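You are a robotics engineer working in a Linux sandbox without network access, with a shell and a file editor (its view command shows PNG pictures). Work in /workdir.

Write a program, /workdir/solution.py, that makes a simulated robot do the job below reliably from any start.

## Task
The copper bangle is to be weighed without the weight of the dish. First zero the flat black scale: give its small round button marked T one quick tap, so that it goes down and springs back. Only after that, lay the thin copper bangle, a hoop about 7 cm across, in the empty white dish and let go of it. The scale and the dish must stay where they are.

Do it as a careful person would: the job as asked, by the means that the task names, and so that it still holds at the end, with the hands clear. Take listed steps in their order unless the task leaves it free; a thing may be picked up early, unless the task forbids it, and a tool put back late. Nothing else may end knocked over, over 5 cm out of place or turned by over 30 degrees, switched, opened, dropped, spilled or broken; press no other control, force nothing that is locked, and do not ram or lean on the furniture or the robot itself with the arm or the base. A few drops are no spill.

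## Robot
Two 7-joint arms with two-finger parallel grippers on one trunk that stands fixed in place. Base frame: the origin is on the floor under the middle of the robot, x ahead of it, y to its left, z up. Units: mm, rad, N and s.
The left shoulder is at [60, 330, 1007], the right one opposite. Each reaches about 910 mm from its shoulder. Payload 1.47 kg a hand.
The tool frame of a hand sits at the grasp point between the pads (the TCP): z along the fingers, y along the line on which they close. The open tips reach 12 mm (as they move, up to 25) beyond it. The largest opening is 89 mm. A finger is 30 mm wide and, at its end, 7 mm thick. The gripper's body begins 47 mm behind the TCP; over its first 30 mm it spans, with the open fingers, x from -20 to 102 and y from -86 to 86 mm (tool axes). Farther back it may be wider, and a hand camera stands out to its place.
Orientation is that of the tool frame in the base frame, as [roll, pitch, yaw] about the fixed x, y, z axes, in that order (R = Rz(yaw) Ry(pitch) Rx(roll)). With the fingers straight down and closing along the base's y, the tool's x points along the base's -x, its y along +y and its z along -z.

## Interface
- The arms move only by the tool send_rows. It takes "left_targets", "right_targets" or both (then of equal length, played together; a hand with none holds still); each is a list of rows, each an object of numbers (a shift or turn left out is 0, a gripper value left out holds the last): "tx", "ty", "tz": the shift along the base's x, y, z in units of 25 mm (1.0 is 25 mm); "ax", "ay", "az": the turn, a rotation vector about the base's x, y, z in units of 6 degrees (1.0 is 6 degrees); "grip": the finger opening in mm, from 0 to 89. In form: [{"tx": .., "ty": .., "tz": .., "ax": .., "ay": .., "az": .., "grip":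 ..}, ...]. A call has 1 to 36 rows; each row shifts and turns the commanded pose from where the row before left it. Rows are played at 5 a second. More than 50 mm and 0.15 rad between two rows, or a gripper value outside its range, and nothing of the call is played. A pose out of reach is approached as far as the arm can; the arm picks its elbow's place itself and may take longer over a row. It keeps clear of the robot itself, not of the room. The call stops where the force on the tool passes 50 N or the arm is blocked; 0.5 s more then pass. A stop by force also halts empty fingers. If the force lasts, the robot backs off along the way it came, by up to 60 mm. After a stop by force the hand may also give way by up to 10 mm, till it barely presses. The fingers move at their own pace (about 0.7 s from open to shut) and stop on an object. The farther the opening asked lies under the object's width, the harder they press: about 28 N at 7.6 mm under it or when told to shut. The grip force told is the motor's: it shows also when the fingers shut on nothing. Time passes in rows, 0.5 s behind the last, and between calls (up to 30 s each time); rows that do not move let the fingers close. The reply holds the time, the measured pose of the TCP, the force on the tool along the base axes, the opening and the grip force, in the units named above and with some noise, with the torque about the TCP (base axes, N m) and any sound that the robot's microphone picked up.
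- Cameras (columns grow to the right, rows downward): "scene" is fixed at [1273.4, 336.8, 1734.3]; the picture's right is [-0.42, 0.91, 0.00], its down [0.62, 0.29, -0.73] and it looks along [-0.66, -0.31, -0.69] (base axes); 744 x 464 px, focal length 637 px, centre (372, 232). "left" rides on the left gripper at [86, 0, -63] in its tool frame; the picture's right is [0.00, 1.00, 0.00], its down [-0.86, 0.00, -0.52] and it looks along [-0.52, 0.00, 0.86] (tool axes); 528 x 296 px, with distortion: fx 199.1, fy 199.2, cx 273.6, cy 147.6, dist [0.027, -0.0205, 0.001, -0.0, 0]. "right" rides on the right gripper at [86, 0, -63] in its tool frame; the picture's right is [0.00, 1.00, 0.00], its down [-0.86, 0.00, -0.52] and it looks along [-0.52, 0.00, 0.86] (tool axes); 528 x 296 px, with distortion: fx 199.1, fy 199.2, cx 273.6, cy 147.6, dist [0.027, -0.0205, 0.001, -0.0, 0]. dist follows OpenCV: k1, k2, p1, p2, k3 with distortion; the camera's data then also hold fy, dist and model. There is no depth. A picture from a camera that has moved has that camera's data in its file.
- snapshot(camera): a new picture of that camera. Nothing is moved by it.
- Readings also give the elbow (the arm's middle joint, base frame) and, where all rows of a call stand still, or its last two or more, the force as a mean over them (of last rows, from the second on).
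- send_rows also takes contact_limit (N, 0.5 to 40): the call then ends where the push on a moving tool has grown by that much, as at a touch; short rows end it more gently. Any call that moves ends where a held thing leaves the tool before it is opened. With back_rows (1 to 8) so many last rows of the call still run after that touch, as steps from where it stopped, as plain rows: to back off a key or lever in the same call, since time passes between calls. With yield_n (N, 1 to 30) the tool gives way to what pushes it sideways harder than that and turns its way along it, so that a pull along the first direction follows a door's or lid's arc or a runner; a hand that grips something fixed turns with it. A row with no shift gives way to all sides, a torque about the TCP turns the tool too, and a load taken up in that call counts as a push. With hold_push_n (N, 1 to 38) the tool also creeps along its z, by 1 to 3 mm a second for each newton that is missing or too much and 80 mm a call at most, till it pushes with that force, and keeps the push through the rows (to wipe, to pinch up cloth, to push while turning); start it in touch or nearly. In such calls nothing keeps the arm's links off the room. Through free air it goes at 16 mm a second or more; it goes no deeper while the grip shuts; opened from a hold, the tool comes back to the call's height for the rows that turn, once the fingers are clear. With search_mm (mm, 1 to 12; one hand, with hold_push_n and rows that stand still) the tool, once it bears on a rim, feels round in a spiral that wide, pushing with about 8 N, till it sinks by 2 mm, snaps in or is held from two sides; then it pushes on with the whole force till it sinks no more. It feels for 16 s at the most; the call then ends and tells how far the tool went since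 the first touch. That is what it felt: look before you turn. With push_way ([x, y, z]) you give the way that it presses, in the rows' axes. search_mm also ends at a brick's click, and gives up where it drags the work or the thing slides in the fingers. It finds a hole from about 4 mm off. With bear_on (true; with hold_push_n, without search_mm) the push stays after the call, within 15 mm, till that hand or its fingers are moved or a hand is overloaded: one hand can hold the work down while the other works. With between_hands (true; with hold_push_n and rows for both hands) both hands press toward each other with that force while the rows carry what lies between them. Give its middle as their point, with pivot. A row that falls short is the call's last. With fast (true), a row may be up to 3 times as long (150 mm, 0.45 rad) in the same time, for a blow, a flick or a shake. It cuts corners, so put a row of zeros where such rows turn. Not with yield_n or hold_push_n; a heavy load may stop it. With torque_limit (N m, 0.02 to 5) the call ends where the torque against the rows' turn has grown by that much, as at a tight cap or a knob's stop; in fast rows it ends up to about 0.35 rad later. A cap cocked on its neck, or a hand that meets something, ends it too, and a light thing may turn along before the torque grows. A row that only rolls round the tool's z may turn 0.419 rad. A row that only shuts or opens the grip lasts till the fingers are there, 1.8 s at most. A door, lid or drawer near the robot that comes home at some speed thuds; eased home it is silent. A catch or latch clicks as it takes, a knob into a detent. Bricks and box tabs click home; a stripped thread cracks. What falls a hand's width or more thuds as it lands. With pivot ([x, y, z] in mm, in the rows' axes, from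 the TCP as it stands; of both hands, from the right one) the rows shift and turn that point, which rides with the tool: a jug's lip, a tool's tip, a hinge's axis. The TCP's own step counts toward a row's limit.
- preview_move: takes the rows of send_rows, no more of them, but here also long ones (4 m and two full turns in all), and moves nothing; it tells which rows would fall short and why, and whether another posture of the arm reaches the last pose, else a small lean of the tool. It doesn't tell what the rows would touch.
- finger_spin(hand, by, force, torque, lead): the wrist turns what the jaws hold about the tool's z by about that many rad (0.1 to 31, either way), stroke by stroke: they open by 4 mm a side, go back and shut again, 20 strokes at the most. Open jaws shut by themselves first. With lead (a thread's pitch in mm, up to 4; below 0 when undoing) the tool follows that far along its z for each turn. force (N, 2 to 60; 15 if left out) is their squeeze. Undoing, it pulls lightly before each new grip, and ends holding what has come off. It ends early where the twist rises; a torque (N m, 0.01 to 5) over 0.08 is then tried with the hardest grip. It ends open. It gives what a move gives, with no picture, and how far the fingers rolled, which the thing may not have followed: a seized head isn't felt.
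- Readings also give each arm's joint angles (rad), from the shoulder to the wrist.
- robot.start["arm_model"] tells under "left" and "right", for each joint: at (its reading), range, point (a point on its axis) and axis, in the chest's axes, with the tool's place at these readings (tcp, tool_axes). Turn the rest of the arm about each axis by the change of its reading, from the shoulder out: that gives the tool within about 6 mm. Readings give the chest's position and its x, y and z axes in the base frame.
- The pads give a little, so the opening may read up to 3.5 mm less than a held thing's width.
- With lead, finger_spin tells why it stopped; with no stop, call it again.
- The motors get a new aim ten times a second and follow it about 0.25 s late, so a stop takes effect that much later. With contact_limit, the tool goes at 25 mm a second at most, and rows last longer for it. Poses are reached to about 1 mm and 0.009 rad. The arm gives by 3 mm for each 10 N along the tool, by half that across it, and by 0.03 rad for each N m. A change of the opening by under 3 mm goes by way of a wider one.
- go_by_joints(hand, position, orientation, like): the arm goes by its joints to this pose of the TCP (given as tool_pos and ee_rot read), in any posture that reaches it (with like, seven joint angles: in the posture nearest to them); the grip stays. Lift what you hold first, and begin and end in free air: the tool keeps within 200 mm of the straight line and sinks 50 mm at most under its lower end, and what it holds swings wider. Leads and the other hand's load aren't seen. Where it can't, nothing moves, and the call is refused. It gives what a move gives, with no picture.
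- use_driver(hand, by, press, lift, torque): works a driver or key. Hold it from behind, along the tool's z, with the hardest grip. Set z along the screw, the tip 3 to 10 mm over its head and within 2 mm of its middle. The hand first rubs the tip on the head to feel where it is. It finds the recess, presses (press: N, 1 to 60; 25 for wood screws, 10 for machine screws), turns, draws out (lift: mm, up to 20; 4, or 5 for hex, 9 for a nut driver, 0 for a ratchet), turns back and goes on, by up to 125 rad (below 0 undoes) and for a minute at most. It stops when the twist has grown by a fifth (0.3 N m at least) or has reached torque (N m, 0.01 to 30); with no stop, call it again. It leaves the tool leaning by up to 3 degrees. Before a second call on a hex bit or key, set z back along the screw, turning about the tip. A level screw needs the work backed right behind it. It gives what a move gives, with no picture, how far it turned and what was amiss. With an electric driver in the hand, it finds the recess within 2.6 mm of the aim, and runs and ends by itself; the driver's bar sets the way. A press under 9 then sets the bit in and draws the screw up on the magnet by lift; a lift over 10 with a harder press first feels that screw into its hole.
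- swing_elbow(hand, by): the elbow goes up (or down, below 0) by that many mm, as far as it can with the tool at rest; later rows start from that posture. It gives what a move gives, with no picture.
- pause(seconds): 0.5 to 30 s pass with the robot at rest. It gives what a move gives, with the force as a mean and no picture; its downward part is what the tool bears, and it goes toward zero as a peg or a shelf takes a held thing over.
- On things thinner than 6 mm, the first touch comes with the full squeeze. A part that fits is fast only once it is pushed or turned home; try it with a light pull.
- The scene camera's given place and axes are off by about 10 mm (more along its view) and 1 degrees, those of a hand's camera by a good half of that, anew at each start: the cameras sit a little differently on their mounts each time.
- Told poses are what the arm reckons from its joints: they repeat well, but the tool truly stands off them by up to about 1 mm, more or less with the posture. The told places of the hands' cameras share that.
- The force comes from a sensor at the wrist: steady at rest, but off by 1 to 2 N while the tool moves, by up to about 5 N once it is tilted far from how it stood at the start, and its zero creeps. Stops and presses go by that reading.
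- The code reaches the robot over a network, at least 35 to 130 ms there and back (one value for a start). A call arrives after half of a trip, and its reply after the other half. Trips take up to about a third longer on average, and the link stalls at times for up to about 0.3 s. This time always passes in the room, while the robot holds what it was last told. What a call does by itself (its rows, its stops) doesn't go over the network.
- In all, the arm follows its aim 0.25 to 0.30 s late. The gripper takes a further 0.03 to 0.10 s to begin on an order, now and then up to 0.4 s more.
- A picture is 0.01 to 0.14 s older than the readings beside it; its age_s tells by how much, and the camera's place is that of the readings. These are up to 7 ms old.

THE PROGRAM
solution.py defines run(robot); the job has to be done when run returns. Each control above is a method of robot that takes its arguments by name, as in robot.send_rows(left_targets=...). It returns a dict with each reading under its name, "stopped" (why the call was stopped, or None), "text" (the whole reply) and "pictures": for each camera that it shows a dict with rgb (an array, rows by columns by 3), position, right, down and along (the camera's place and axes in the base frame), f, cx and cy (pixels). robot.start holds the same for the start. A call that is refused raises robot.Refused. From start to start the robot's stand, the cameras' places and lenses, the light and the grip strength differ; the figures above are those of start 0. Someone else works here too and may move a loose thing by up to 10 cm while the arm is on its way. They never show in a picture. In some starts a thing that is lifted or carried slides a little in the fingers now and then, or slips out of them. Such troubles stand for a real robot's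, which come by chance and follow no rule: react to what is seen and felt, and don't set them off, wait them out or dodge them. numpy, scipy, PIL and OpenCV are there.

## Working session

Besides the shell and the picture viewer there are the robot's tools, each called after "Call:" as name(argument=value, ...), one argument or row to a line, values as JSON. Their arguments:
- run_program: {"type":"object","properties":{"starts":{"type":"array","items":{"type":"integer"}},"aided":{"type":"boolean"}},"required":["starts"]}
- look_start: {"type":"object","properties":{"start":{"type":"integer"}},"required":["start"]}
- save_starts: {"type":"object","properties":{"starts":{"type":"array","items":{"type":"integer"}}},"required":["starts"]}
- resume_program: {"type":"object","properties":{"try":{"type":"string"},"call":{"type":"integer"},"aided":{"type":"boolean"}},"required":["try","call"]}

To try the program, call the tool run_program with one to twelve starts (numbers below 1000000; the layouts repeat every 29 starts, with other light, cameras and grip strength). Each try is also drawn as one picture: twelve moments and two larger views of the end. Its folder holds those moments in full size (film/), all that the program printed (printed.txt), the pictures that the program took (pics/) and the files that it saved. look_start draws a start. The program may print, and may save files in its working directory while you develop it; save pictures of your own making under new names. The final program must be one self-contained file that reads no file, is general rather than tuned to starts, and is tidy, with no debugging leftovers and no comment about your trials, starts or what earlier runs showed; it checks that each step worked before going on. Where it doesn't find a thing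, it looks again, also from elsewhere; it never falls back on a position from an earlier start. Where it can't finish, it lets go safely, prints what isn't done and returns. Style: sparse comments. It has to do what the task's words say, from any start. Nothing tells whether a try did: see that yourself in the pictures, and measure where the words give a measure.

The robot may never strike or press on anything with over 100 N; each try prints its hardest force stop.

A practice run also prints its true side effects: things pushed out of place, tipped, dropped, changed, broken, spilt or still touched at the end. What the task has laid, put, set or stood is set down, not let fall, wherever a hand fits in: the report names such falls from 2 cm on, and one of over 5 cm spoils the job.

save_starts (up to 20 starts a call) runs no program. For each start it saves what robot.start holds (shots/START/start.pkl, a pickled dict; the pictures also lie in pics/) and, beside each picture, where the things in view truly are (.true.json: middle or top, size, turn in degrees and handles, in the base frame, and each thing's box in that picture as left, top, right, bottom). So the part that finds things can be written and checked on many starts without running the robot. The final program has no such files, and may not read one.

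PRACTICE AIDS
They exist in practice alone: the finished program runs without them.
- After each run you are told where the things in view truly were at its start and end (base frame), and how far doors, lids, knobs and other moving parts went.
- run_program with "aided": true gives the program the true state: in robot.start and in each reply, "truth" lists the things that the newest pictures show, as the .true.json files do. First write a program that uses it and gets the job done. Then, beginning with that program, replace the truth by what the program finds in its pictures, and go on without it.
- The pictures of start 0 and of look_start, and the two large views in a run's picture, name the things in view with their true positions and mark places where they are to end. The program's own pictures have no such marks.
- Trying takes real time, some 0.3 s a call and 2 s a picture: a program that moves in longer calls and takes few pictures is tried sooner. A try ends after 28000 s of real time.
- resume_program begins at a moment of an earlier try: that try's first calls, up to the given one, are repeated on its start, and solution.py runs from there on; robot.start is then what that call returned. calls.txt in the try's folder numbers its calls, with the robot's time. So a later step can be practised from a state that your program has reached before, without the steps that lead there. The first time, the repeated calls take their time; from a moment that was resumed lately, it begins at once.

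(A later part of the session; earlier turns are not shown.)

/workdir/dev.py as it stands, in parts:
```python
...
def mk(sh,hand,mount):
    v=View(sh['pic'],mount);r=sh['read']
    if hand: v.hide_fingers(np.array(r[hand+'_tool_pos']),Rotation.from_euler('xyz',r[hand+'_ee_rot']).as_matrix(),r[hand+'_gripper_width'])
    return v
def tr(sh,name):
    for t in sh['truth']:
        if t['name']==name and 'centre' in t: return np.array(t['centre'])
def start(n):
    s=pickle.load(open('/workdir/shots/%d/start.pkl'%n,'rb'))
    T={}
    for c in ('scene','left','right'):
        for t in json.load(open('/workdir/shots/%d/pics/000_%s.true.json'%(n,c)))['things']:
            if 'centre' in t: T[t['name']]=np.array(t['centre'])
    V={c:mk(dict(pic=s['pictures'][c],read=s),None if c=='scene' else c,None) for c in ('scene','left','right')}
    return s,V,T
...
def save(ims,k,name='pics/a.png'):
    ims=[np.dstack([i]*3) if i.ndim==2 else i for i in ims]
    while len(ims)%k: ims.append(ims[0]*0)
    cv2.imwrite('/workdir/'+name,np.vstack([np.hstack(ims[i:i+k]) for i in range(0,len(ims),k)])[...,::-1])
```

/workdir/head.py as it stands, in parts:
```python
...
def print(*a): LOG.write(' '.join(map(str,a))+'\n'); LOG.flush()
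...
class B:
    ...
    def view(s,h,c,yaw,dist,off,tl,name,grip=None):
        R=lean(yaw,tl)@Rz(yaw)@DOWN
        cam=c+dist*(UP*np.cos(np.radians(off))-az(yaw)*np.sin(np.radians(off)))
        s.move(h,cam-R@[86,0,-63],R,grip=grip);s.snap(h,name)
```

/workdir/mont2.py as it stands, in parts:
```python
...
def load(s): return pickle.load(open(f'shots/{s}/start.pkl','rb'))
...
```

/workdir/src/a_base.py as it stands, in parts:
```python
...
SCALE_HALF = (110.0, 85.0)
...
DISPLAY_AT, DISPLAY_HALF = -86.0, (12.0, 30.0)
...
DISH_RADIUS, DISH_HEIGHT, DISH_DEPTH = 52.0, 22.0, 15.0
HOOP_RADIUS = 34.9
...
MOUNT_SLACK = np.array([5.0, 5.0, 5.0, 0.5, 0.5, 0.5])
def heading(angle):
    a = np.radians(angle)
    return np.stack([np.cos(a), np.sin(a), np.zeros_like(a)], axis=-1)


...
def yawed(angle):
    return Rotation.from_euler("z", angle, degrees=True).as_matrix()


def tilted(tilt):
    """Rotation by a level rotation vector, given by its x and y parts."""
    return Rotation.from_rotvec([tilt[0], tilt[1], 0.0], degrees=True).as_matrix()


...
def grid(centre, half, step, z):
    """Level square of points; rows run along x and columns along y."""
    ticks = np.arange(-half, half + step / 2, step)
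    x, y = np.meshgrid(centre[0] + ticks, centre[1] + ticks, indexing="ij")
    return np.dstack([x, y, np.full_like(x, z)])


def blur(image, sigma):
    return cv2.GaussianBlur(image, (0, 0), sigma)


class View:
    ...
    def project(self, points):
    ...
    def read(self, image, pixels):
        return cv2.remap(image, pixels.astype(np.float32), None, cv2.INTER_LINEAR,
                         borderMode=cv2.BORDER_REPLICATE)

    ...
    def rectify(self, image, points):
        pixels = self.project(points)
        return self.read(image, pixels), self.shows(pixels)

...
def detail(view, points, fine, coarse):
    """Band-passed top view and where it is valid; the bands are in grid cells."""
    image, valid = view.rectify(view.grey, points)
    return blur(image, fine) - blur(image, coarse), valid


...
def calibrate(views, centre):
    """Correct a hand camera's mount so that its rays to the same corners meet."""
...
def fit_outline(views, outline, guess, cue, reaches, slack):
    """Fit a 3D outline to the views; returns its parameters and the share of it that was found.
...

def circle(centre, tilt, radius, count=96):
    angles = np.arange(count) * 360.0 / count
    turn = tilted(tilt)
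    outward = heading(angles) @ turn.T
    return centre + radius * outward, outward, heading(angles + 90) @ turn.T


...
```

View /workdir/pics/a.png

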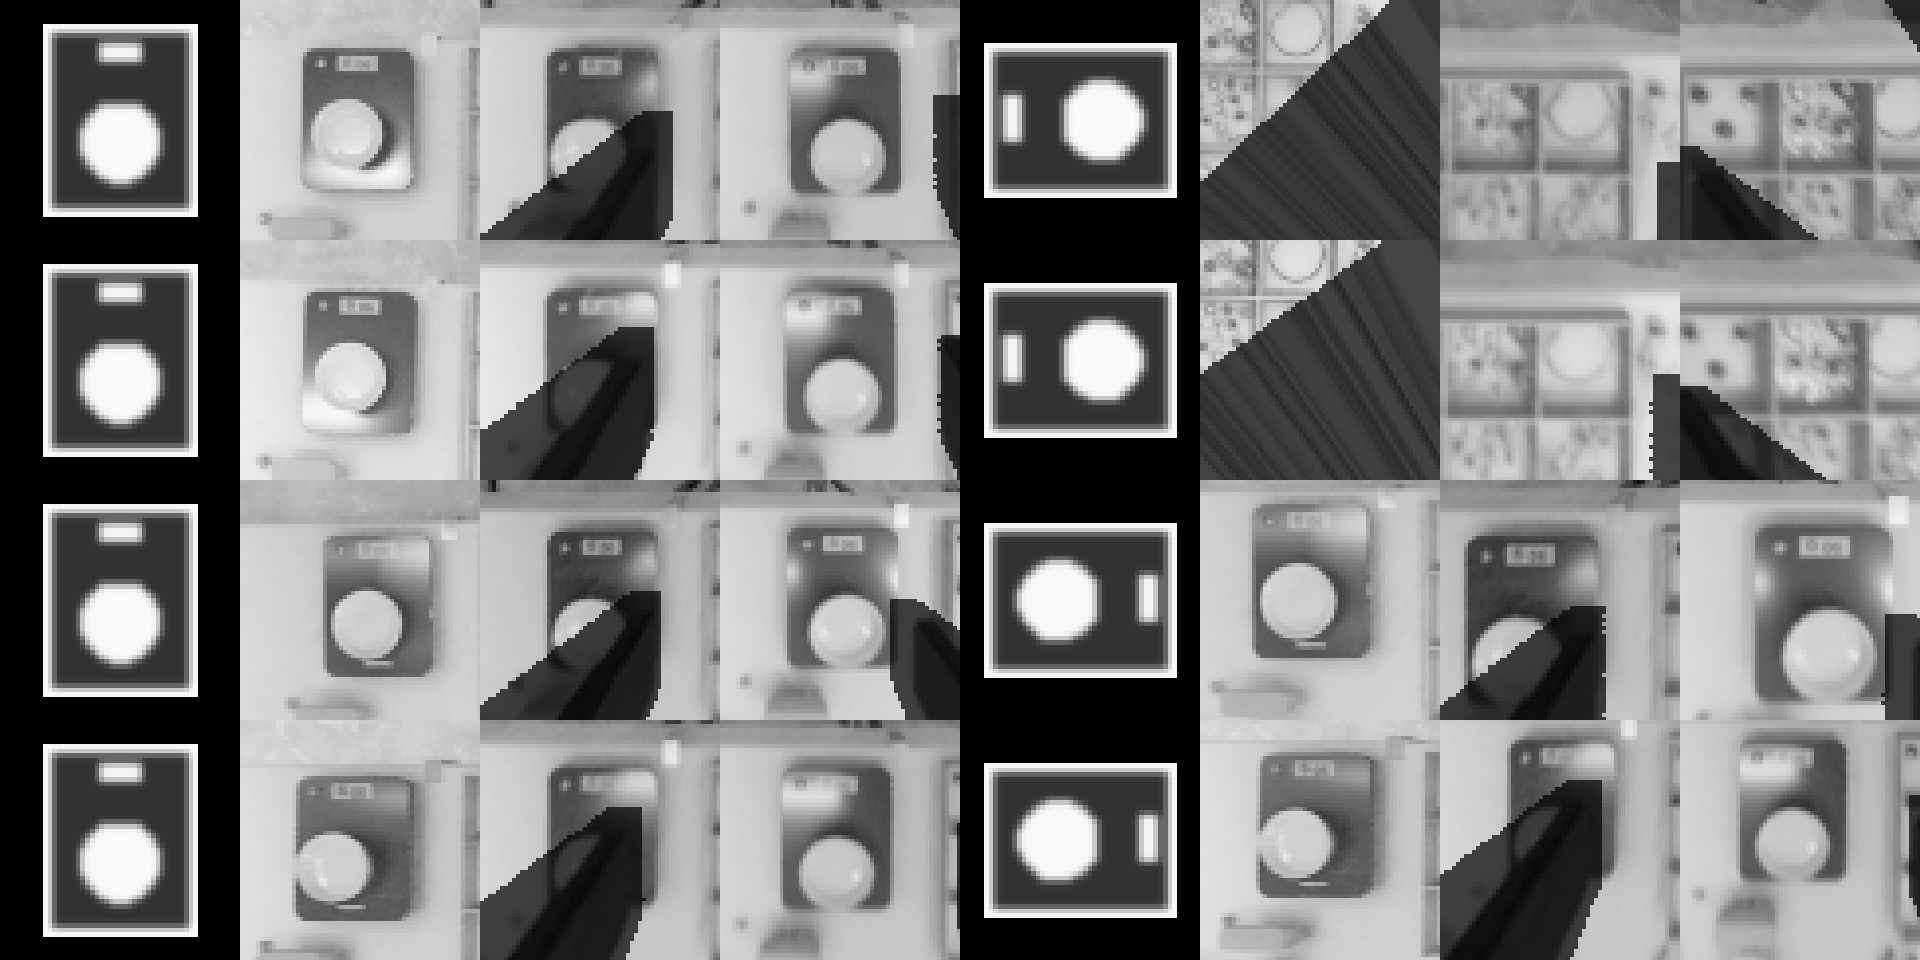

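```bash
cd /workdir && python3 - <<'EOF'
s=open('src/a_base.py').read()
a=s.index('def circle(')
open('src/a_base.py','w').write(s[:a].rstrip()+'\n')
EOF
cat > src/b_find.py <<'EOF'


def search_outline(views, shapes, votes, centre, half, heights, step):
    """Slide outlines through a box of space; yields the best (score, place, shape's index).

    `votes` tells for a top view and each outward direction how well a point there fits.
    """
    margin = int(max(np.abs(shape[0][:, :2]).max() for shape in shapes) / step) + 1
    layers = [grid(centre, half + margin * step, step, z) for z in heights]
    normals = heading(np.arange(0.0, 360.0, 15.0))
    volume = np.array([sum(votes(v, points, step, normals) for v in views) for points in layers])
    size = len(layers[0]) - 2 * margin
    best = np.full((size, size), -1.0)
    choice = np.zeros((2, size, size), int)
    for index, (points, outward, _) in enumerate(shapes):
        score = np.zeros((len(heights), size, size), np.float32)
        for (x, y, z), k in zip(points, (outward @ normals.T).argmax(axis=1)):
            row, col = margin + round(x / step), margin + round(y / step)
            for layer, level in zip(score, np.abs(np.subtract.outer(heights + z, heights)).argmin(axis=1)):
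                layer += volume[level, k, row:row + size, col:col + size]
        top = score.max(axis=0) / (len(points) * len(views))
        better = top > best
        best[better], choice[0, better], choice[1, better] = top[better], score.argmax(axis=0)[better], index
    rows, cols = np.nonzero(best == ndimage.maximum_filter(best, margin))
    for k in np.argsort(-best[rows, cols])[:3]:
        row, col = rows[k], cols[k]
        yield best[row, col], layers[choice[0, row, col]][row + margin, col + margin], choice[1, row, col]


def edge_votes(view, points, step, normals):
    image, valid = view.rectify(blur(view.grey, 0.7), points)
    image = blur(image, 0.8)
    dx, dy = np.gradient(image, step)
    strength = np.hypot(dx, dy)
    along = np.array([dx * x + dy * y for x, y, _ in normals.tolist()]) / (strength + 1e-6)
    return -along ** 3 * np.tanh(strength * step / 0.15) * valid


def wire_votes(view, points, step, normals):
    image, valid = view.rectify(view.red, points)
    image = blur(image, 2.5 / step)
    xx, xy, yy = (cv2.Sobel(image, cv2.CV_32F, *order) / (2 * step) ** 2 for order in ((0, 2), (1, 1), (2, 0)))
    bends = [xx * (x * x) + xy * (2 * x * y) + yy * (y * y) for x, y, _ in normals.tolist()]
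    return np.tanh(np.array(bends) / -0.0015) * valid


def light_inside(view, lines, step):
    grey = view.read(view.grey, lines)
    return -ndimage.gaussian_filter1d(grey, 0.8 / step, axis=1, order=1) / step / 0.07


def copper_line(view, lines, step):
    red = ndimage.gaussian_filter1d(view.read(view.red, lines), 0.6 / step, axis=1)
    gap = int(4 / step)
    return (red - np.maximum(np.roll(red, gap, axis=1), np.roll(red, -gap, axis=1))) / 0.05


def circle(centre, tilt, radius, count=96):
    angles = np.arange(count) * 360.0 / count
    turn = tilted(tilt)
    outward = heading(angles) @ turn.T
    return centre + radius * outward, outward, heading(angles + 90) @ turn.T


def rectangle(middle, half, corner, light_side):
    """Points, directions away from the light side and tangents of four straight edges."""
    parts = []
    for k in range(4):
        normal, tangent = heading(90.0 * k), heading(90.0 * k + 90)
        length = half[1 - k % 2] - corner
        along = np.linspace(-length, length, int(np.sqrt(length) * 3))[:, None]
        points = middle + half[k % 2] * normal + along * tangent
        parts.append(np.broadcast_arrays(points, light_side * normal, tangent))
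    return np.concatenate(parts, axis=1)


SCALE_EDGES = np.concatenate([rectangle(np.zeros(3), SCALE_HALF, 20, -1),
                              rectangle(np.array([DISPLAY_AT, 0, 0]), DISPLAY_HALF, 2, 1)], axis=1)


def on_scale(scale, local):
    """A scale is the middle of its top and its yaw: four numbers."""
    return scale[:3] + np.asarray(local, float) @ yawed(scale[3]).T


def search_scale(views, centre, half, heights, yaws, step):
    shapes = [SCALE_EDGES[:, ::2] @ yawed(yaw).T for yaw in yaws]
    return [(score, np.r_[place, yaws[k]]) for score, place, k in
            search_outline(views, shapes, edge_votes, centre, half, heights, step)]


def fit_scale(views, guess, reaches=(12, 8, 5, 3), slack=(40, 40, 40, 15), mount=None):
    """Given the mount of the views' camera, this corrects that too."""
    def outline(p):
        if mount is not None:
            mount[:] = p[4:]
        return on_scale(p, SCALE_EDGES[0]), *SCALE_EDGES[1:] @ yawed(p[3]).T

    if mount is not None:
        guess, slack = np.r_[guess, mount], np.r_[slack, MOUNT_SLACK]
    scale, support = fit_outline(views, outline, guess, light_inside, reaches, np.array(slack, float))
    return scale[:4], support


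def search_hoop(views, centre, half, heights, tilts=((0, 0),)):
    """A hoop is its centre and its tilt: five numbers."""
    shapes = [circle(np.zeros(3), tilt, HOOP_RADIUS, 48) for tilt in tilts]
    return [(score, np.r_[place, tilts[k]]) for score, place, k in
            search_outline(views, shapes, wire_votes, centre, half, heights, 2.0)]


def fit_hoop(views, guess, reaches=(6, 4, 2.5, 2), slack=(20, 20, 20, 20, 20)):
    return fit_outline(views, lambda p: circle(p[:3], p[3:], HOOP_RADIUS), guess,
                       copper_line, reaches, np.array(slack, float))


def locate_dish(views, near, half):
    """The centre of the dish's rim, whose height is that of `near`, and the share of it found."""
    rim = circle(np.zeros(3), (0, 0), DISH_RADIUS, 48)
    _, guess, _ = next(search_outline(views, [rim], edge_votes, near, half, near[2:], 2.5))
    return fit_outline(views, lambda p: circle(p, (0, 0), DISH_RADIUS), guess,
                       light_inside, (6, 4, 2), np.array([30.0, 30.0, 1.0]))
EOF
cat > t3.py <<'EOF'
from dev import *
for n in range(int(sys.argv[1]),40,2):
    s,V,T=start(n);t0=time.time()
    sc=np.r_[T['bench scale']+[0,0,9],0]
    out='%2d'%n
    for c in ('scene','right'):
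        C=search_scale([V[c]],(600,0),560,np.arange(600,950,25.),np.arange(-180,180,10.),7.)
        out+=' | %s %.2f next %.2f'%(np.round(C[0][1]-sc).astype(int),C[0][0],C[1][0])
    out+=' %.1fs'%(time.time()-t0)
    for c in ('scene','left'):
        H=search_hoop([V[c]],(600,0),560,np.array([757.]))
        out+=' | '+' '.join('%d:%.2f'%(np.linalg.norm(h[:2]-T['copper bangle'][:2]),q) for q,h in H[:2])
    print(out,flush=True)
EOF
(OMP_NUM_THREADS=1 python3 t3.py 0 > o0 &  OMP_NUM_THREADS=1 python3 t3.py 1 > o1; wait); cat o0 o1
```

```text
 0 | [-6 59  7  0] 0.88 next 0.45 | [ -6 -11   7   0] 0.69 next 0.57 2.9s | 53:0.91 651:0.53 | 7:0.82 191:0.67
 2 | [15  2  7  0] 0.85 next 0.39 | [ 1 -5  7  0] 0.83 next 0.53 2.7s | 16:0.95 98:0.58 | 7:0.85 147:0.62
 4 | [  1  10 -43   0] 0.88 next 0.43 | [1 3 7 0] 0.76 next 0.57 2.8s | 29:0.88 70:0.57 | 6:0.83 191:0.74
 6 | [-6  9  7  0] 0.88 next 0.51 | [ -6 -12   7   0] 0.71 next 0.52 2.8s | 36:0.66 55:0.53 | 4:0.86 189:0.67
 8 | [  1 -11 -18   0] 0.89 next 0.61 | [-6  3  7  0] 0.75 next 0.55 2.8s | 11:0.92 88:0.53 | 4:0.69 173:0.67
10 | [15 -5  7  0] 0.79 next 0.43 | [ -6   2 -18   0] 0.76 next 0.52 2.8s | 13:0.94 182:0.58 | 6:0.88 86:0.56
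12 | [  8  -4 -18   0] 0.89 next 0.42 | [1 3 7 0] 0.75 next 0.55 3.1s | 25:0.94 86:0.66 | 6:0.88 148:0.65
14 | [29 37 57  0] 0.77 next 0.68 | [-6 -5  7  0] 0.80 next 0.56 3.0s | 6:0.93 133:0.58 | 9:0.87 166:0.77
16 | [14 22 32  0] 0.76 next 0.66 | [-7  8  7  0] 0.69 next 0.56 2.7s | 7:0.94 98:0.58 | 9:0.87 88:0.70
18 | [35 16  7  0] 0.81 next 0.53 | [-14   2   7   0] 0.69 next 0.59 2.6s | 31:0.95 87:0.59 | 10:0.90 159:0.74
20 | [7 2 7 0] 0.77 next 0.56 | [-7 -5  7  0] 0.64 next 0.57 2.6s | 13:0.94 90:0.57 | 6:0.85 197:0.72
22 | [ 7 37  7  0] 0.70 next 0.59 | [-7  2  7  0] 0.61 next 0.54 2.9s | 22:0.96 89:0.56 | 7:0.86 177:0.65
24 | [14  9  7  0] 0.86 next 0.36 | [  49  471 -143   90] 0.59 next 0.55 3.3s | 6:0.94 129:0.63 | 8:0.83 201:0.64
26 | [ 0 30 32  0] 0.78 next 0.39 | [-7 -5  7  0] 0.71 next 0.55 3.3s | 15:0.92 94:0.61 | 12:0.76 115:0.61
28 | [ -7  -5 -18   0] 0.67 next 0.51 | [-7  2  7  0] 0.73 next 0.56 3.0s | 19:0.90 157:0.58 | 1:0.89 94:0.58
30 | [ 42 -13  32   0] 0.82 next 0.54 | [-7 -6  7  0] 0.69 next 0.61 3.1s | 6:0.84 84:0.54 | 7:0.75 189:0.70
32 | [ 7 -5  7  0] 0.87 next 0.51 | [-14  -5   7   0] 0.68 next 0.58 3.0s | 2:0.94 100:0.52 | 6:0.88 131:0.66
34 | [  0 -13 -18   0] 0.80 next 0.49 | [ 14   8 -18   0] 0.72 next 0.56 3.2s | 23:0.81 259:0.58 | 4:0.89 163:0.85
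36 | [-7  2  7  0] 0.86 next 0.61 | [-7  2  7  0] 0.68 next 0.51 3.1s | 17:0.96 140:0.55 | 9:0.95 299:0.58
38 | [  0   1 -18   0] 0.88 next 0.38 | [ -7 -13   7   0] 0.74 next 0.55 3.3s | 17:0.88 78:0.68 | 5:0.78 204:0.66
 1 | [7 1 7 0] 0.79 next 0.51 | [  0   1 -18   0] 0.72 next 0.56 2.8s | 13:0.92 144:0.62 | 3:0.78 172:0.67
 3 | [ 7 16  7  0] 0.81 next 0.54 | [-14  -5   7   0] 0.66 next 0.56 2.5s | 12:0.93 112:0.59 | 7:0.90 309:0.63
 5 | [35  1  7  0] 0.63 next 0.48 | [-7  1  7  0] 0.75 next 0.57 2.7s | 25:0.91 275:0.53 | 13:0.80 175:0.67
 7 | [-14 -12 -18   0] 0.80 next 0.69 | [ 14  -5 -18   0] 0.60 next 0.51 2.8s | 11:0.97 85:0.53 | 6:0.88 88:0.66
 9 | [  7  -6 -18   0] 0.90 next 0.46 | [  7  -6 -18   0] 0.75 next 0.58 2.7s | 21:0.95 88:0.63 | 15:0.81 86:0.59
11 | [21 16 32  0] 0.85 next 0.61 | [-14   2   7   0] 0.67 next 0.58 2.7s | 1:0.85 126:0.59 | 3:0.90 166:0.67
13 | [-21 -13 -43   0] 0.83 next 0.58 | [-14  -6   7   0] 0.71 next 0.55 2.9s | 23:0.90 911:0.68 | 6:0.82 189:0.64
15 | [14 37 32  0] 0.67 next 0.59 | [-7 -5  7  0] 0.58 next 0.52 2.8s | 14:0.92 243:0.57 | 190:0.83 3:0.81
17 | [ 15 -12   7   0] 0.87 next 0.60 | [  8   2 -18   0] 0.73 next 0.54 2.9s | 12:0.94 268:0.56 | 6:0.92 135:0.60
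19 | [  1   2 -18   0] 0.85 next 0.53 | [-6 -5  7  0] 0.78 next 0.57 2.9s | 13:0.82 94:0.64 | 176:0.70 2:0.70
21 | [15  9  7  0] 0.79 next 0.55 | [8 2 7 0] 0.83 next 0.61 2.7s | 15:0.93 82:0.57 | 7:0.85 114:0.61
23 | [-13   2   7   0] 0.81 next 0.51 | [  8   2 -18   0] 0.77 next 0.57 2.8s | 29:0.90 68:0.60 | 5:0.81 159:0.63
25 | [ 0 -5  7  0] 0.89 next 0.58 | [  7   9 -18   0] 0.82 next 0.57 3.1s | 6:0.96 99:0.61 | 2:0.76 185:0.74
27 | [  7 -12  32   0] 0.77 next 0.55 | [-7  2  7  0] 0.69 next 0.54 3.2s | 35:0.82 82:0.62 | 11:0.89 285:0.58
29 | [ 1 17 32  0] 0.83 next 0.48 | [  8   3 -18   0] 0.84 next 0.51 2.9s | 39:0.91 117:0.62 | 4:0.83 190:0.63
31 | [ 8 23  7  0] 0.60 next 0.48 | [-6 -5  7  0] 0.69 next 0.53 3.3s | 24:0.94 65:0.55 | 2:0.82 116:0.65
33 | [ 8 24 32  0] 0.85 next 0.58 | [  8   3 -18   0] 0.76 next 0.56 3.3s | 2:0.94 123:0.59 | 3:0.84 184:0.66
35 | [  8  -5 -18   0] 0.89 next 0.51 | [-13  -5   7   0] 0.80 next 0.57 3.3s | 32:0.80 487:0.53 | 2:0.89 166:0.72
37 | [  8 -18   7   0] 0.80 next 0.40 | [-20  -4   7   0] 0.72 next 0.57 3.3s | 25:0.93 117:0.62 | 3:0.87 180:0.79
39 | [-13   2   7   0] 0.80 next 0.60 | [ -6 -12   7   0] 0.79 next 0.54 3.4s | 15:0.93 141:0.59 | 4:0.81 142:0.67
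```

```bash
cd /workdir && cat > src/b_room.py <<'EOF'


def surface_points(views, centre, low, high):
    """Points round a place at which the views agree on some detail."""
    layers = [grid(centre, 85, 1.0, z) for z in np.arange(low, high, 2.0)]
    agreements = []
    for points in layers:
        images, valid = map(np.float32, zip(*[detail(v, points, 0.8, 3) for v in views]))
        images *= valid
        count = valid.sum(axis=0)
        energy = np.sum(images ** 2, axis=0)
        shared = (images.sum(axis=0) ** 2 - energy) / np.maximum(count - 1, 1)
        agreements.append(blur(shared * (count >= 3), 2.5) / (blur(energy, 2.5) + 0.002))
    best = np.argmax(agreements, axis=0)
    rows, cols = np.nonzero(np.max(agreements, axis=0) > 0.6)
    return np.array(layers)[best[rows, cols], rows, cols]
EOF
cat > t5.py <<'EOF'
from dev import *
o=[]
for d in sorted(glob.glob('runs/007_*')):
    S=pickle.load(open(d+'/shots.pkl','rb'));m=np.zeros(6)
    vs=[mk(S[n],'left',m) for n in('l0','l1','l2','l3')]
    c=tr(S['l1'],'copper bangle')
    calibrate(vs,c+[3,-2,4]);t0=time.time()
    P=surface_points(vs,c,c[2]-10,c[2]+50);print(time.time()-t0,len(P))
    im=np.zeros((171,171,3),np.uint8);ij=np.round(P[:,:2]-c[:2]+85).astype(int)
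    im[ij[:,0],ij[:,1]]=cv2.applyColorMap(np.uint8((P[:,2]-746)*255/60)[:,None],cv2.COLORMAP_JET)[:,0,::-1]
    o+=[cv2.resize(top(vs[1],S['l1']['pic']['rgb'],c,85,1.,780),(480,480)),cv2.resize(im[::-1,::-1],(480,480),interpolation=0)]
save(o,4)
EOF
python3 t5.py
```

```text
0.41899943351745605 14587
0.3139486312866211 13837
0.35776305198669434 14178
0.3955087661743164 13707
0.3784303665161133 14833
0.3415062427520752 13943
0.3659484386444092 14119
0.3718750476837158 12875
```

View /workdir/pics/a.png

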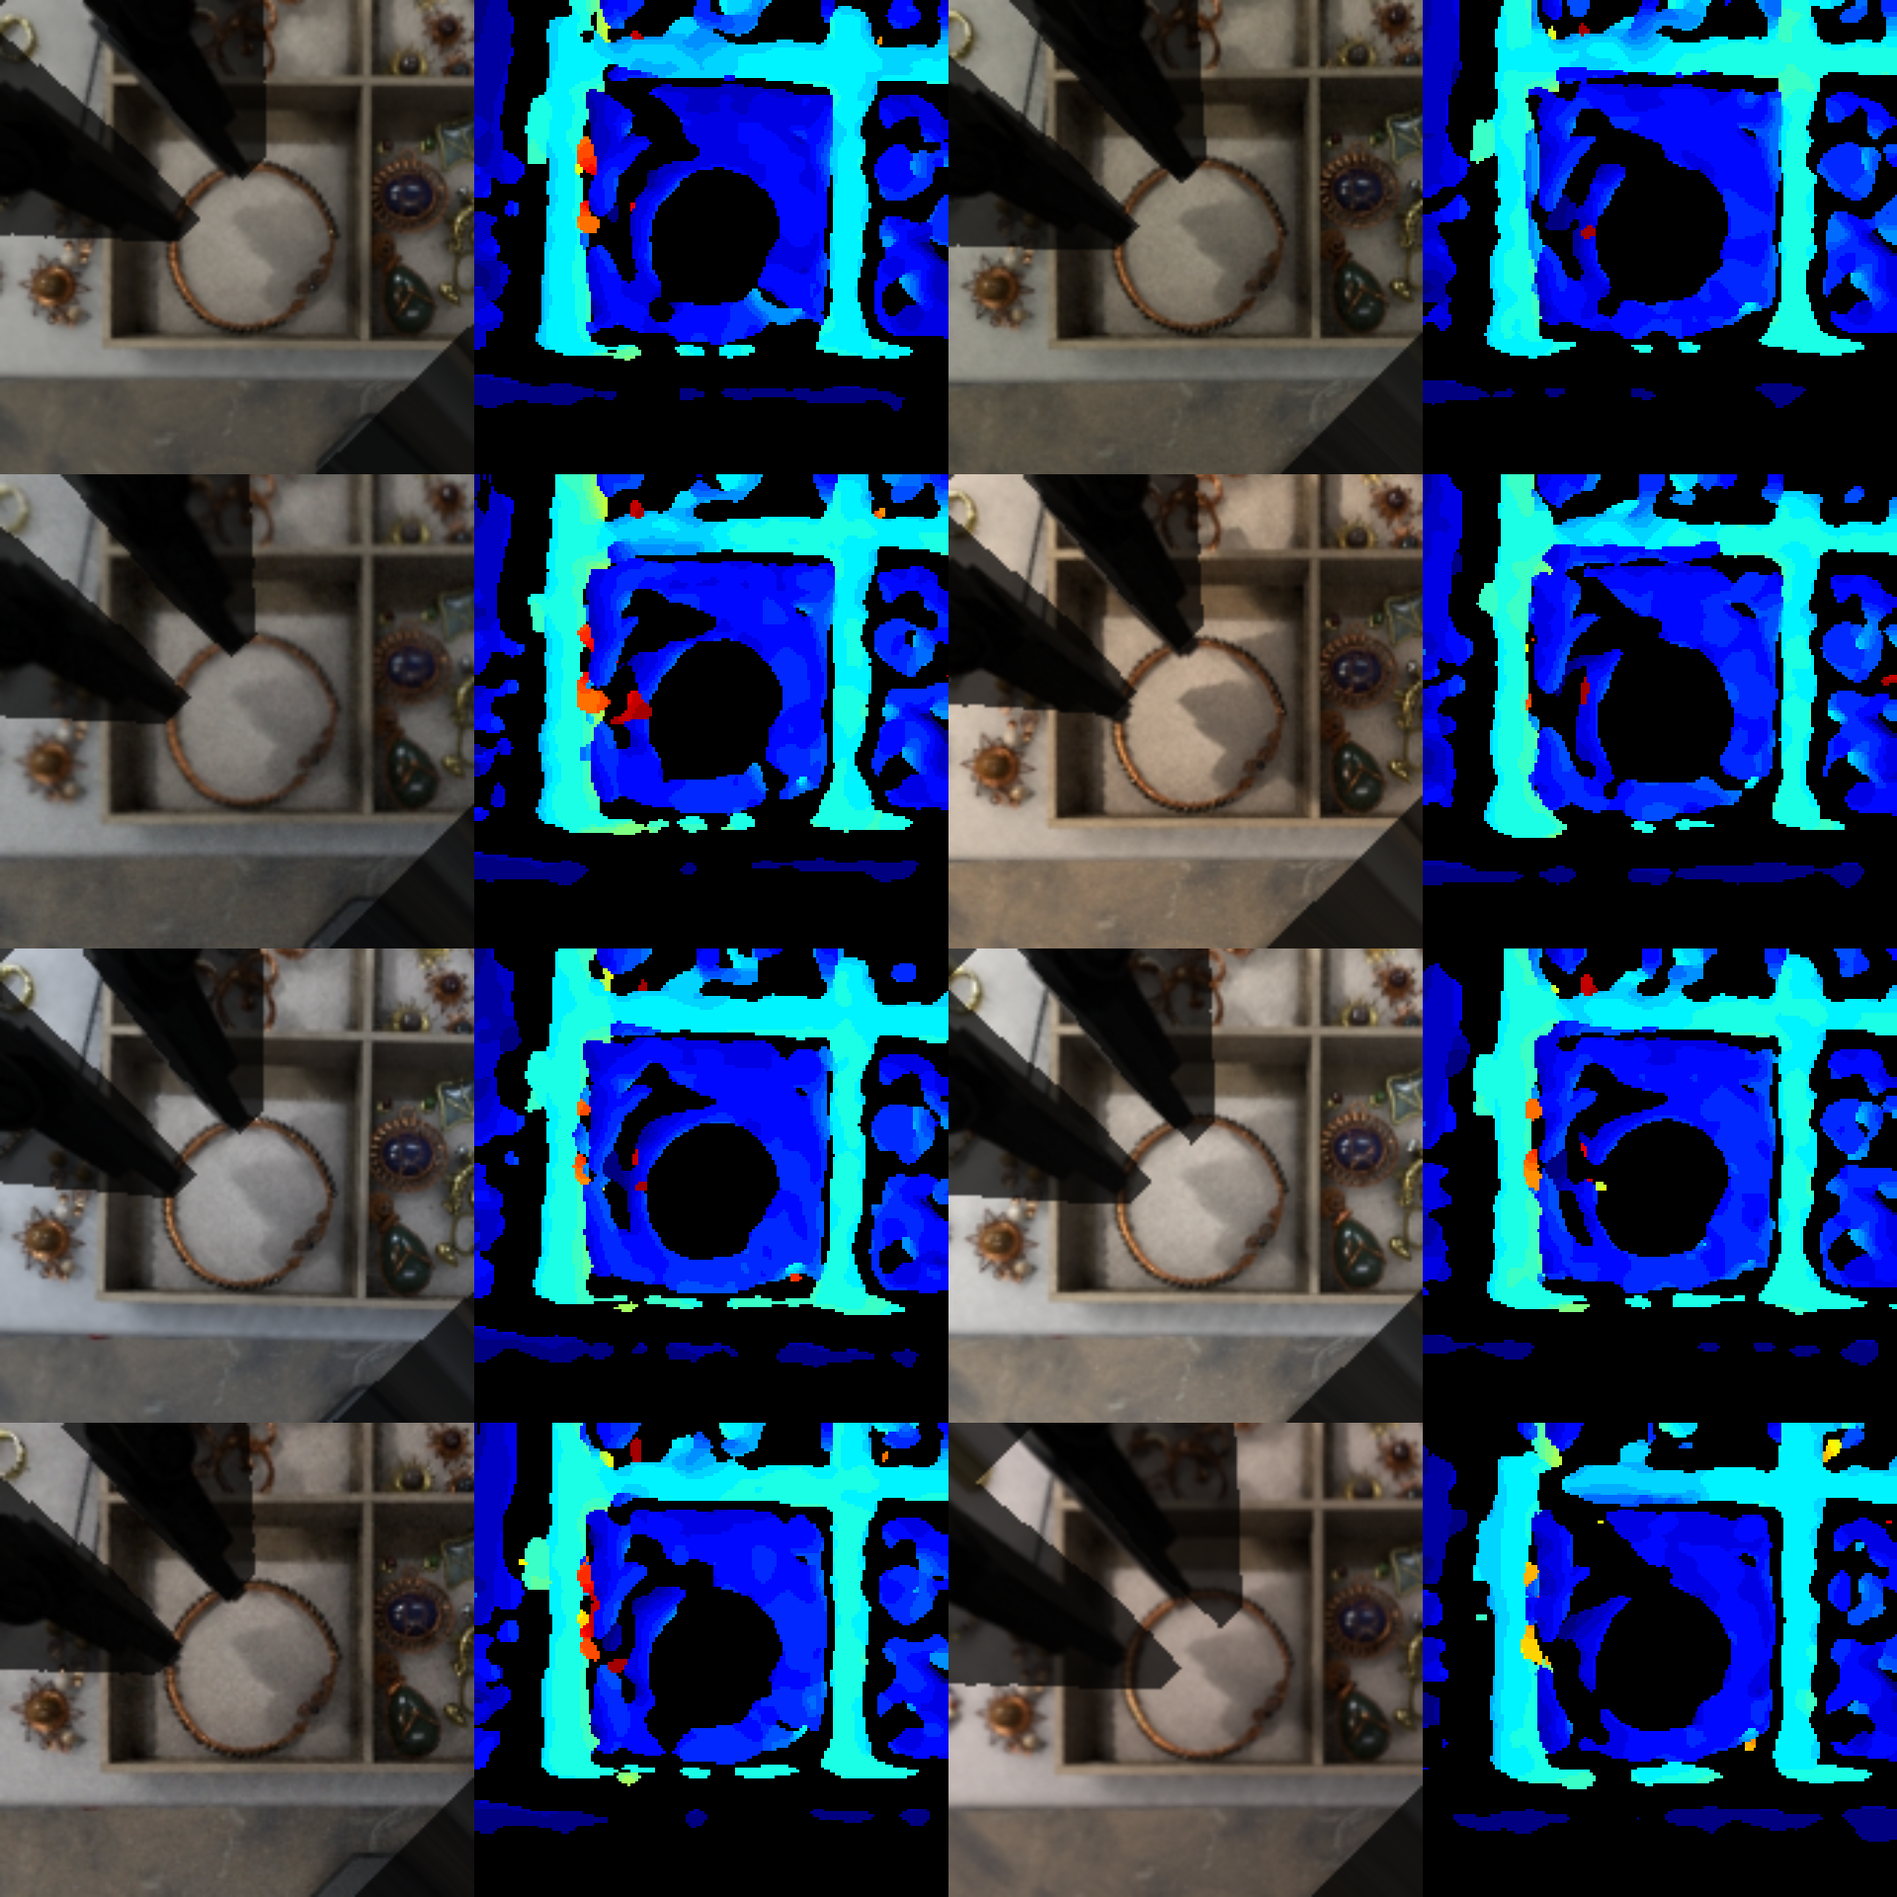

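```bash
cd /workdir && cat >> src/b_find.py <<'EOF'


def text_length(view, scale):
    """Length of the text on the display, or None where it can't be made out."""
    step = 0.5
    x, y = np.meshgrid(np.arange(-7, 7, step), np.arange(-27, 27, step), indexing="ij")
    image, valid = view.rectify(view.grey, on_scale(scale, np.dstack([x + DISPLAY_AT, y, 0 * x])))
    ink = cv2.morphologyEx(blur(image, 1.0), cv2.MORPH_BLACKHAT, np.ones((1, 25), np.uint8)).mean(axis=0)
    if not valid.all() or ink.max() < 0.06:
        return None
    return np.ptp(np.nonzero(ink > 0.4 * ink.max())[0]) * step


def find_button(views, scale):
    """The top of the button, by its pale T, or None."""
    near = on_scale(scale, BUTTON_AT)
    points = grid(near, 25, 0.5, near[2])
    tops = [detail(v, points, 5, 12) for v in views]
    mark = sum(np.minimum(image, 0.25) * valid for image, valid in tops) / len(views)
    mark[np.linalg.norm(points - near, axis=2) > 10] = 0
    if mark.max() < 0.04:
        return None
    return points[mark > 0.7 * mark.max()].mean(axis=0)
EOF
cat > t6.py <<'EOF'
from dev import *
o=[]
for d in sorted(glob.glob('runs/007_*')):
    S=pickle.load(open(d+'/shots.pkl','rb'));m=np.zeros(6)
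    V={n:mk(S[n],'right',m) for n in S if n[0]=='r'}
    sc=np.r_[tr(S['r1'],'bench scale')+[0,0,9],0];t0=time.time()
    q,g=search_scale([V['r0']],sc+[30,20,0,0],130,sc[2]+np.arange(-72,80,12.),np.arange(-180,180,10.),5.)[0];t1=time.time()
    out='%s %.2f %s %.1fs'%(d[9:],q,g-sc,t1-t0)
    for n in V:
        p,s=fit_scale([V[n]],g);b=find_button([V[n]],p)
        out+='\n   %-3s %s %.2f text %s button %s %s'%(n,p-sc,s,text_length(V[n],p),on_scale(p,BUTTON_AT)-on_scale(sc,BUTTON_AT),None if b is None else b-on_scale(sc,BUTTON_AT))
        if n in('r1','r1b','r0'):
            im=cv2.resize(S[n]['pic']['rgb'],None,fx=2,fy=2,interpolation=cv2.INTER_CUBIC)
            for u in V[n].project(on_scale(p,SCALE_EDGES[0])): cv2.circle(im,tuple(np.round(u*2+.5).astype(int)),1,(255,0,0),-1)
            o.append(im[:520,300:960])
    print(out)
save(o[:12],3)
EOF
python3 t6.py
```

```text
start10 0.84 [-10.   0. -12.   0.] 0.3s
   r0  [-10.6   0.2  -7.3   0.1] 0.85 text 41.0 button [-10.5   0.1  -7.3] [-9.  -1.8 -7.3]
   r1  [-9.1  1.7 -4.8  0. ] 0.76 text 41.0 button [-9.1  1.6 -4.8] [-7.9 -2.  -4.8]
   r1b [-8.  -0.6 -1.5 -1.1] 0.77 text 40.5 button [-9.   1.  -1.5] [-7.1  1.2 -1.5]
   r2  [-8.5  1.9 -4.3  0. ] 0.75 text 29.0 button [-8.5  1.9 -4.3] [-7.3 -1.7 -4.3]
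   r3  [-10.2  -0.2   0.3   0.6] 0.89 text None button [-9.7 -1.1  0.3] [-7.9 -1.7  0.3]
start11 0.85 [-5.  0.  0.  0.] 0.3s
   r0  [-2.6  4.8 -4.1  0.2] 0.93 text 40.5 button [-2.5  4.5 -4.1] [-1.4  2.4 -4.1]
   r1  [-0.9  5.4 -1.6  0.3] 0.99 text 40.5 button [-0.6  4.9 -1.6] [-0.4  3.2 -1.6]
   r1b [-1.1  4.3 -0.1 -0.6] 0.83 text 40.0 button [-1.7  5.2 -0.1] [-0.4  5.2 -0.1]
   r2  [-0.8  5.9 -2.7  0.4] 0.98 text 29.0 button [-0.4  5.3 -2.7] [-0.1  3.5 -2.7]
   r3  [-2.5  4.4  0.   0.5] 0.91 text 37.5 button [-2.   3.6  0. ] [-0.2  2.5  0. ]
start12 0.88 [5. 0. 0. 0.] 0.3s
   r0  [ 4.3  3.3 -0.1 -0. ] 0.97 text 40.0 button [ 4.3  3.3 -0.1] [ 5.1  2.4 -0.1]
   r1  [4.4 2.1 0.9 0. ] 0.97 text 40.0 button [4.4 2.1 0.9] [4.5 2.5 0.9]
   r1b [ 2.7  2.4  2.6 -0.2] 0.87 text 39.5 button [2.4 2.8 2.6] [3.3 3.5 2.6]
   r2  [4.1 2.4 0.6 0. ] 0.96 text 28.5 button [4.1 2.3 0.6] [4.1 2.5 0.6]
   r3  [ 3.4  2.5 -0.7  0. ] 0.93 text 37.0 button [ 3.4  2.5 -0.7] [ 5.4  2.1 -0.7]
start3 0.89 [0. 0. 0. 0.] 0.3s
   r0  [-0.9  0.1 -0.3 -0. ] 0.99 text 40.5 button [-1.   0.2 -0.3] [-0.3 -1.9 -0.3]
   r1  [ 0.3 -1.2  1.2  0. ] 0.98 text 40.5 button [ 0.3 -1.3  1.2] [ 0.2 -2.2  1.2]
   r1b [-0.7 -1.3  2.9 -0.4] 0.83 text 40.5 button [-1.  -0.7  2.9] [-0.6 -0.3  2.9]
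   r2  [ 0.6 -1.2  0.9 -0. ] 0.94 text 29.0 button [ 0.6 -1.2  0.9] [ 0.4 -2.1  0.9]
   r3  [-0.9 -1.4  1.7  0. ] 0.97 text 37.5 button [-0.9 -1.5  1.7] [ 1.  -2.2  1.7]
start6 0.88 [-5. -5.  0.  0.] 0.3s
   r0  [-3.1 -5.  -5.5 -0.2] 0.97 text 40.5 button [-3.2 -4.8 -5.5] [-2.3 -6.6 -5.5]
   r1  [-3.1 -4.7 -3.3  0. ] 0.97 text 41.0 button [-3.1 -4.8 -3.3] [-3.  -5.3 -3.3]
   r1b [-2.8 -5.1 -2.8 -0.5] 0.89 text 40.5 button [-3.3 -4.4 -2.8] [-1.9 -4.3 -2.8]
   r2  [-3.1 -4.6 -3.5  0. ] 0.97 text 29.0 button [-3.1 -4.6 -3.5] [-3.  -5.3 -3.5]
   r3  [-4.1 -5.1 -2.7  0.1] 0.95 text 37.5 button [-4.1 -5.2 -2.7] [-2.3 -5.8 -2.7]
start7 0.87 [  5.  -5. -12.   0.] 0.3s
   r0  [ 1.  -3.9 -8.7 -0.4] 0.97 text 40.5 button [ 0.6 -3.3 -8.7] [ 1.5 -5.1 -8.7]
   r1  [-0.1 -3.3 -7.8 -0.2] 1.00 text 40.5 button [-0.3 -3.  -7.8] [-0.2 -3.9 -7.8]
   r1b [ 1.2 -4.1 -6.5 -0.6] 0.89 text 40.5 button [ 0.6 -3.1 -6.5] [ 1.9 -3.3 -6.5]
   r2  [-0.1 -3.3 -7.9 -0.2] 0.98 text 29.0 button [-0.3 -2.9 -7.9] [-0.2 -3.8 -7.9]
   r3  [-0.5 -3.8 -6.5 -0.2] 0.96 text 38.0 button [-0.7 -3.5 -6.5] [ 0.9 -4.1 -6.5]
start8 0.85 [ 10.   0. -12.   0.] 0.4s
   r0  [  6.7   2.2 -11.3  -0.4] 0.91 text 40.0 button [  6.3   2.8 -11.3] [  7.2   2.  -11.3]
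   r1  [ 4.1  4.  -9.1 -0.2] 0.98 text 40.5 button [ 3.9  4.3 -9.1] [ 4.2  4.1 -9.1]
   r1b [ 5.1  3.1 -8.1 -0.6] 0.75 text 40.0 button [ 4.5  4.  -8.1] [ 6.6  4.3 -8.1]
   r2  [ 4.4  4.  -8.9 -0.2] 0.97 text 29.0 button [ 4.2  4.4 -8.9] [ 4.3  4.1 -8.9]
   r3  [ 2.8  3.9 -9.7 -0.2] 0.93 text 37.5 button [ 2.5  4.2 -9.7] [ 4.1  3.8 -9.7]
start9 0.87 [  0.  -5. -12.   0.] 0.4s
   r0  [ -2.6  -4.  -10.7  -1.2] 0.97 text 40.5 button [ -3.7  -2.3 -10.7] [ -2.8  -3.6 -10.7]
   r1  [-4.5 -2.3 -7.  -0.9] 0.93 text 40.5 button [-5.3 -1.  -7. ] [-5.  -1.5 -7. ]
   r1b [-2.5 -3.9 -7.8 -1.3] 0.85 text 40.0 button [-3.7 -2.  -7.8] [-2.  -2.1 -7.8]
   r2  [-4.3 -2.8 -8.1 -0.9] 0.93 text 29.0 button [-5.2 -1.5 -8.1] [-4.7 -2.  -8.1]
   r3  [-5.8 -1.3 -7.8 -0.9] 0.97 text 38.0 button [-6.7  0.1 -7.8] [-5.2 -0.9 -7.8]
```

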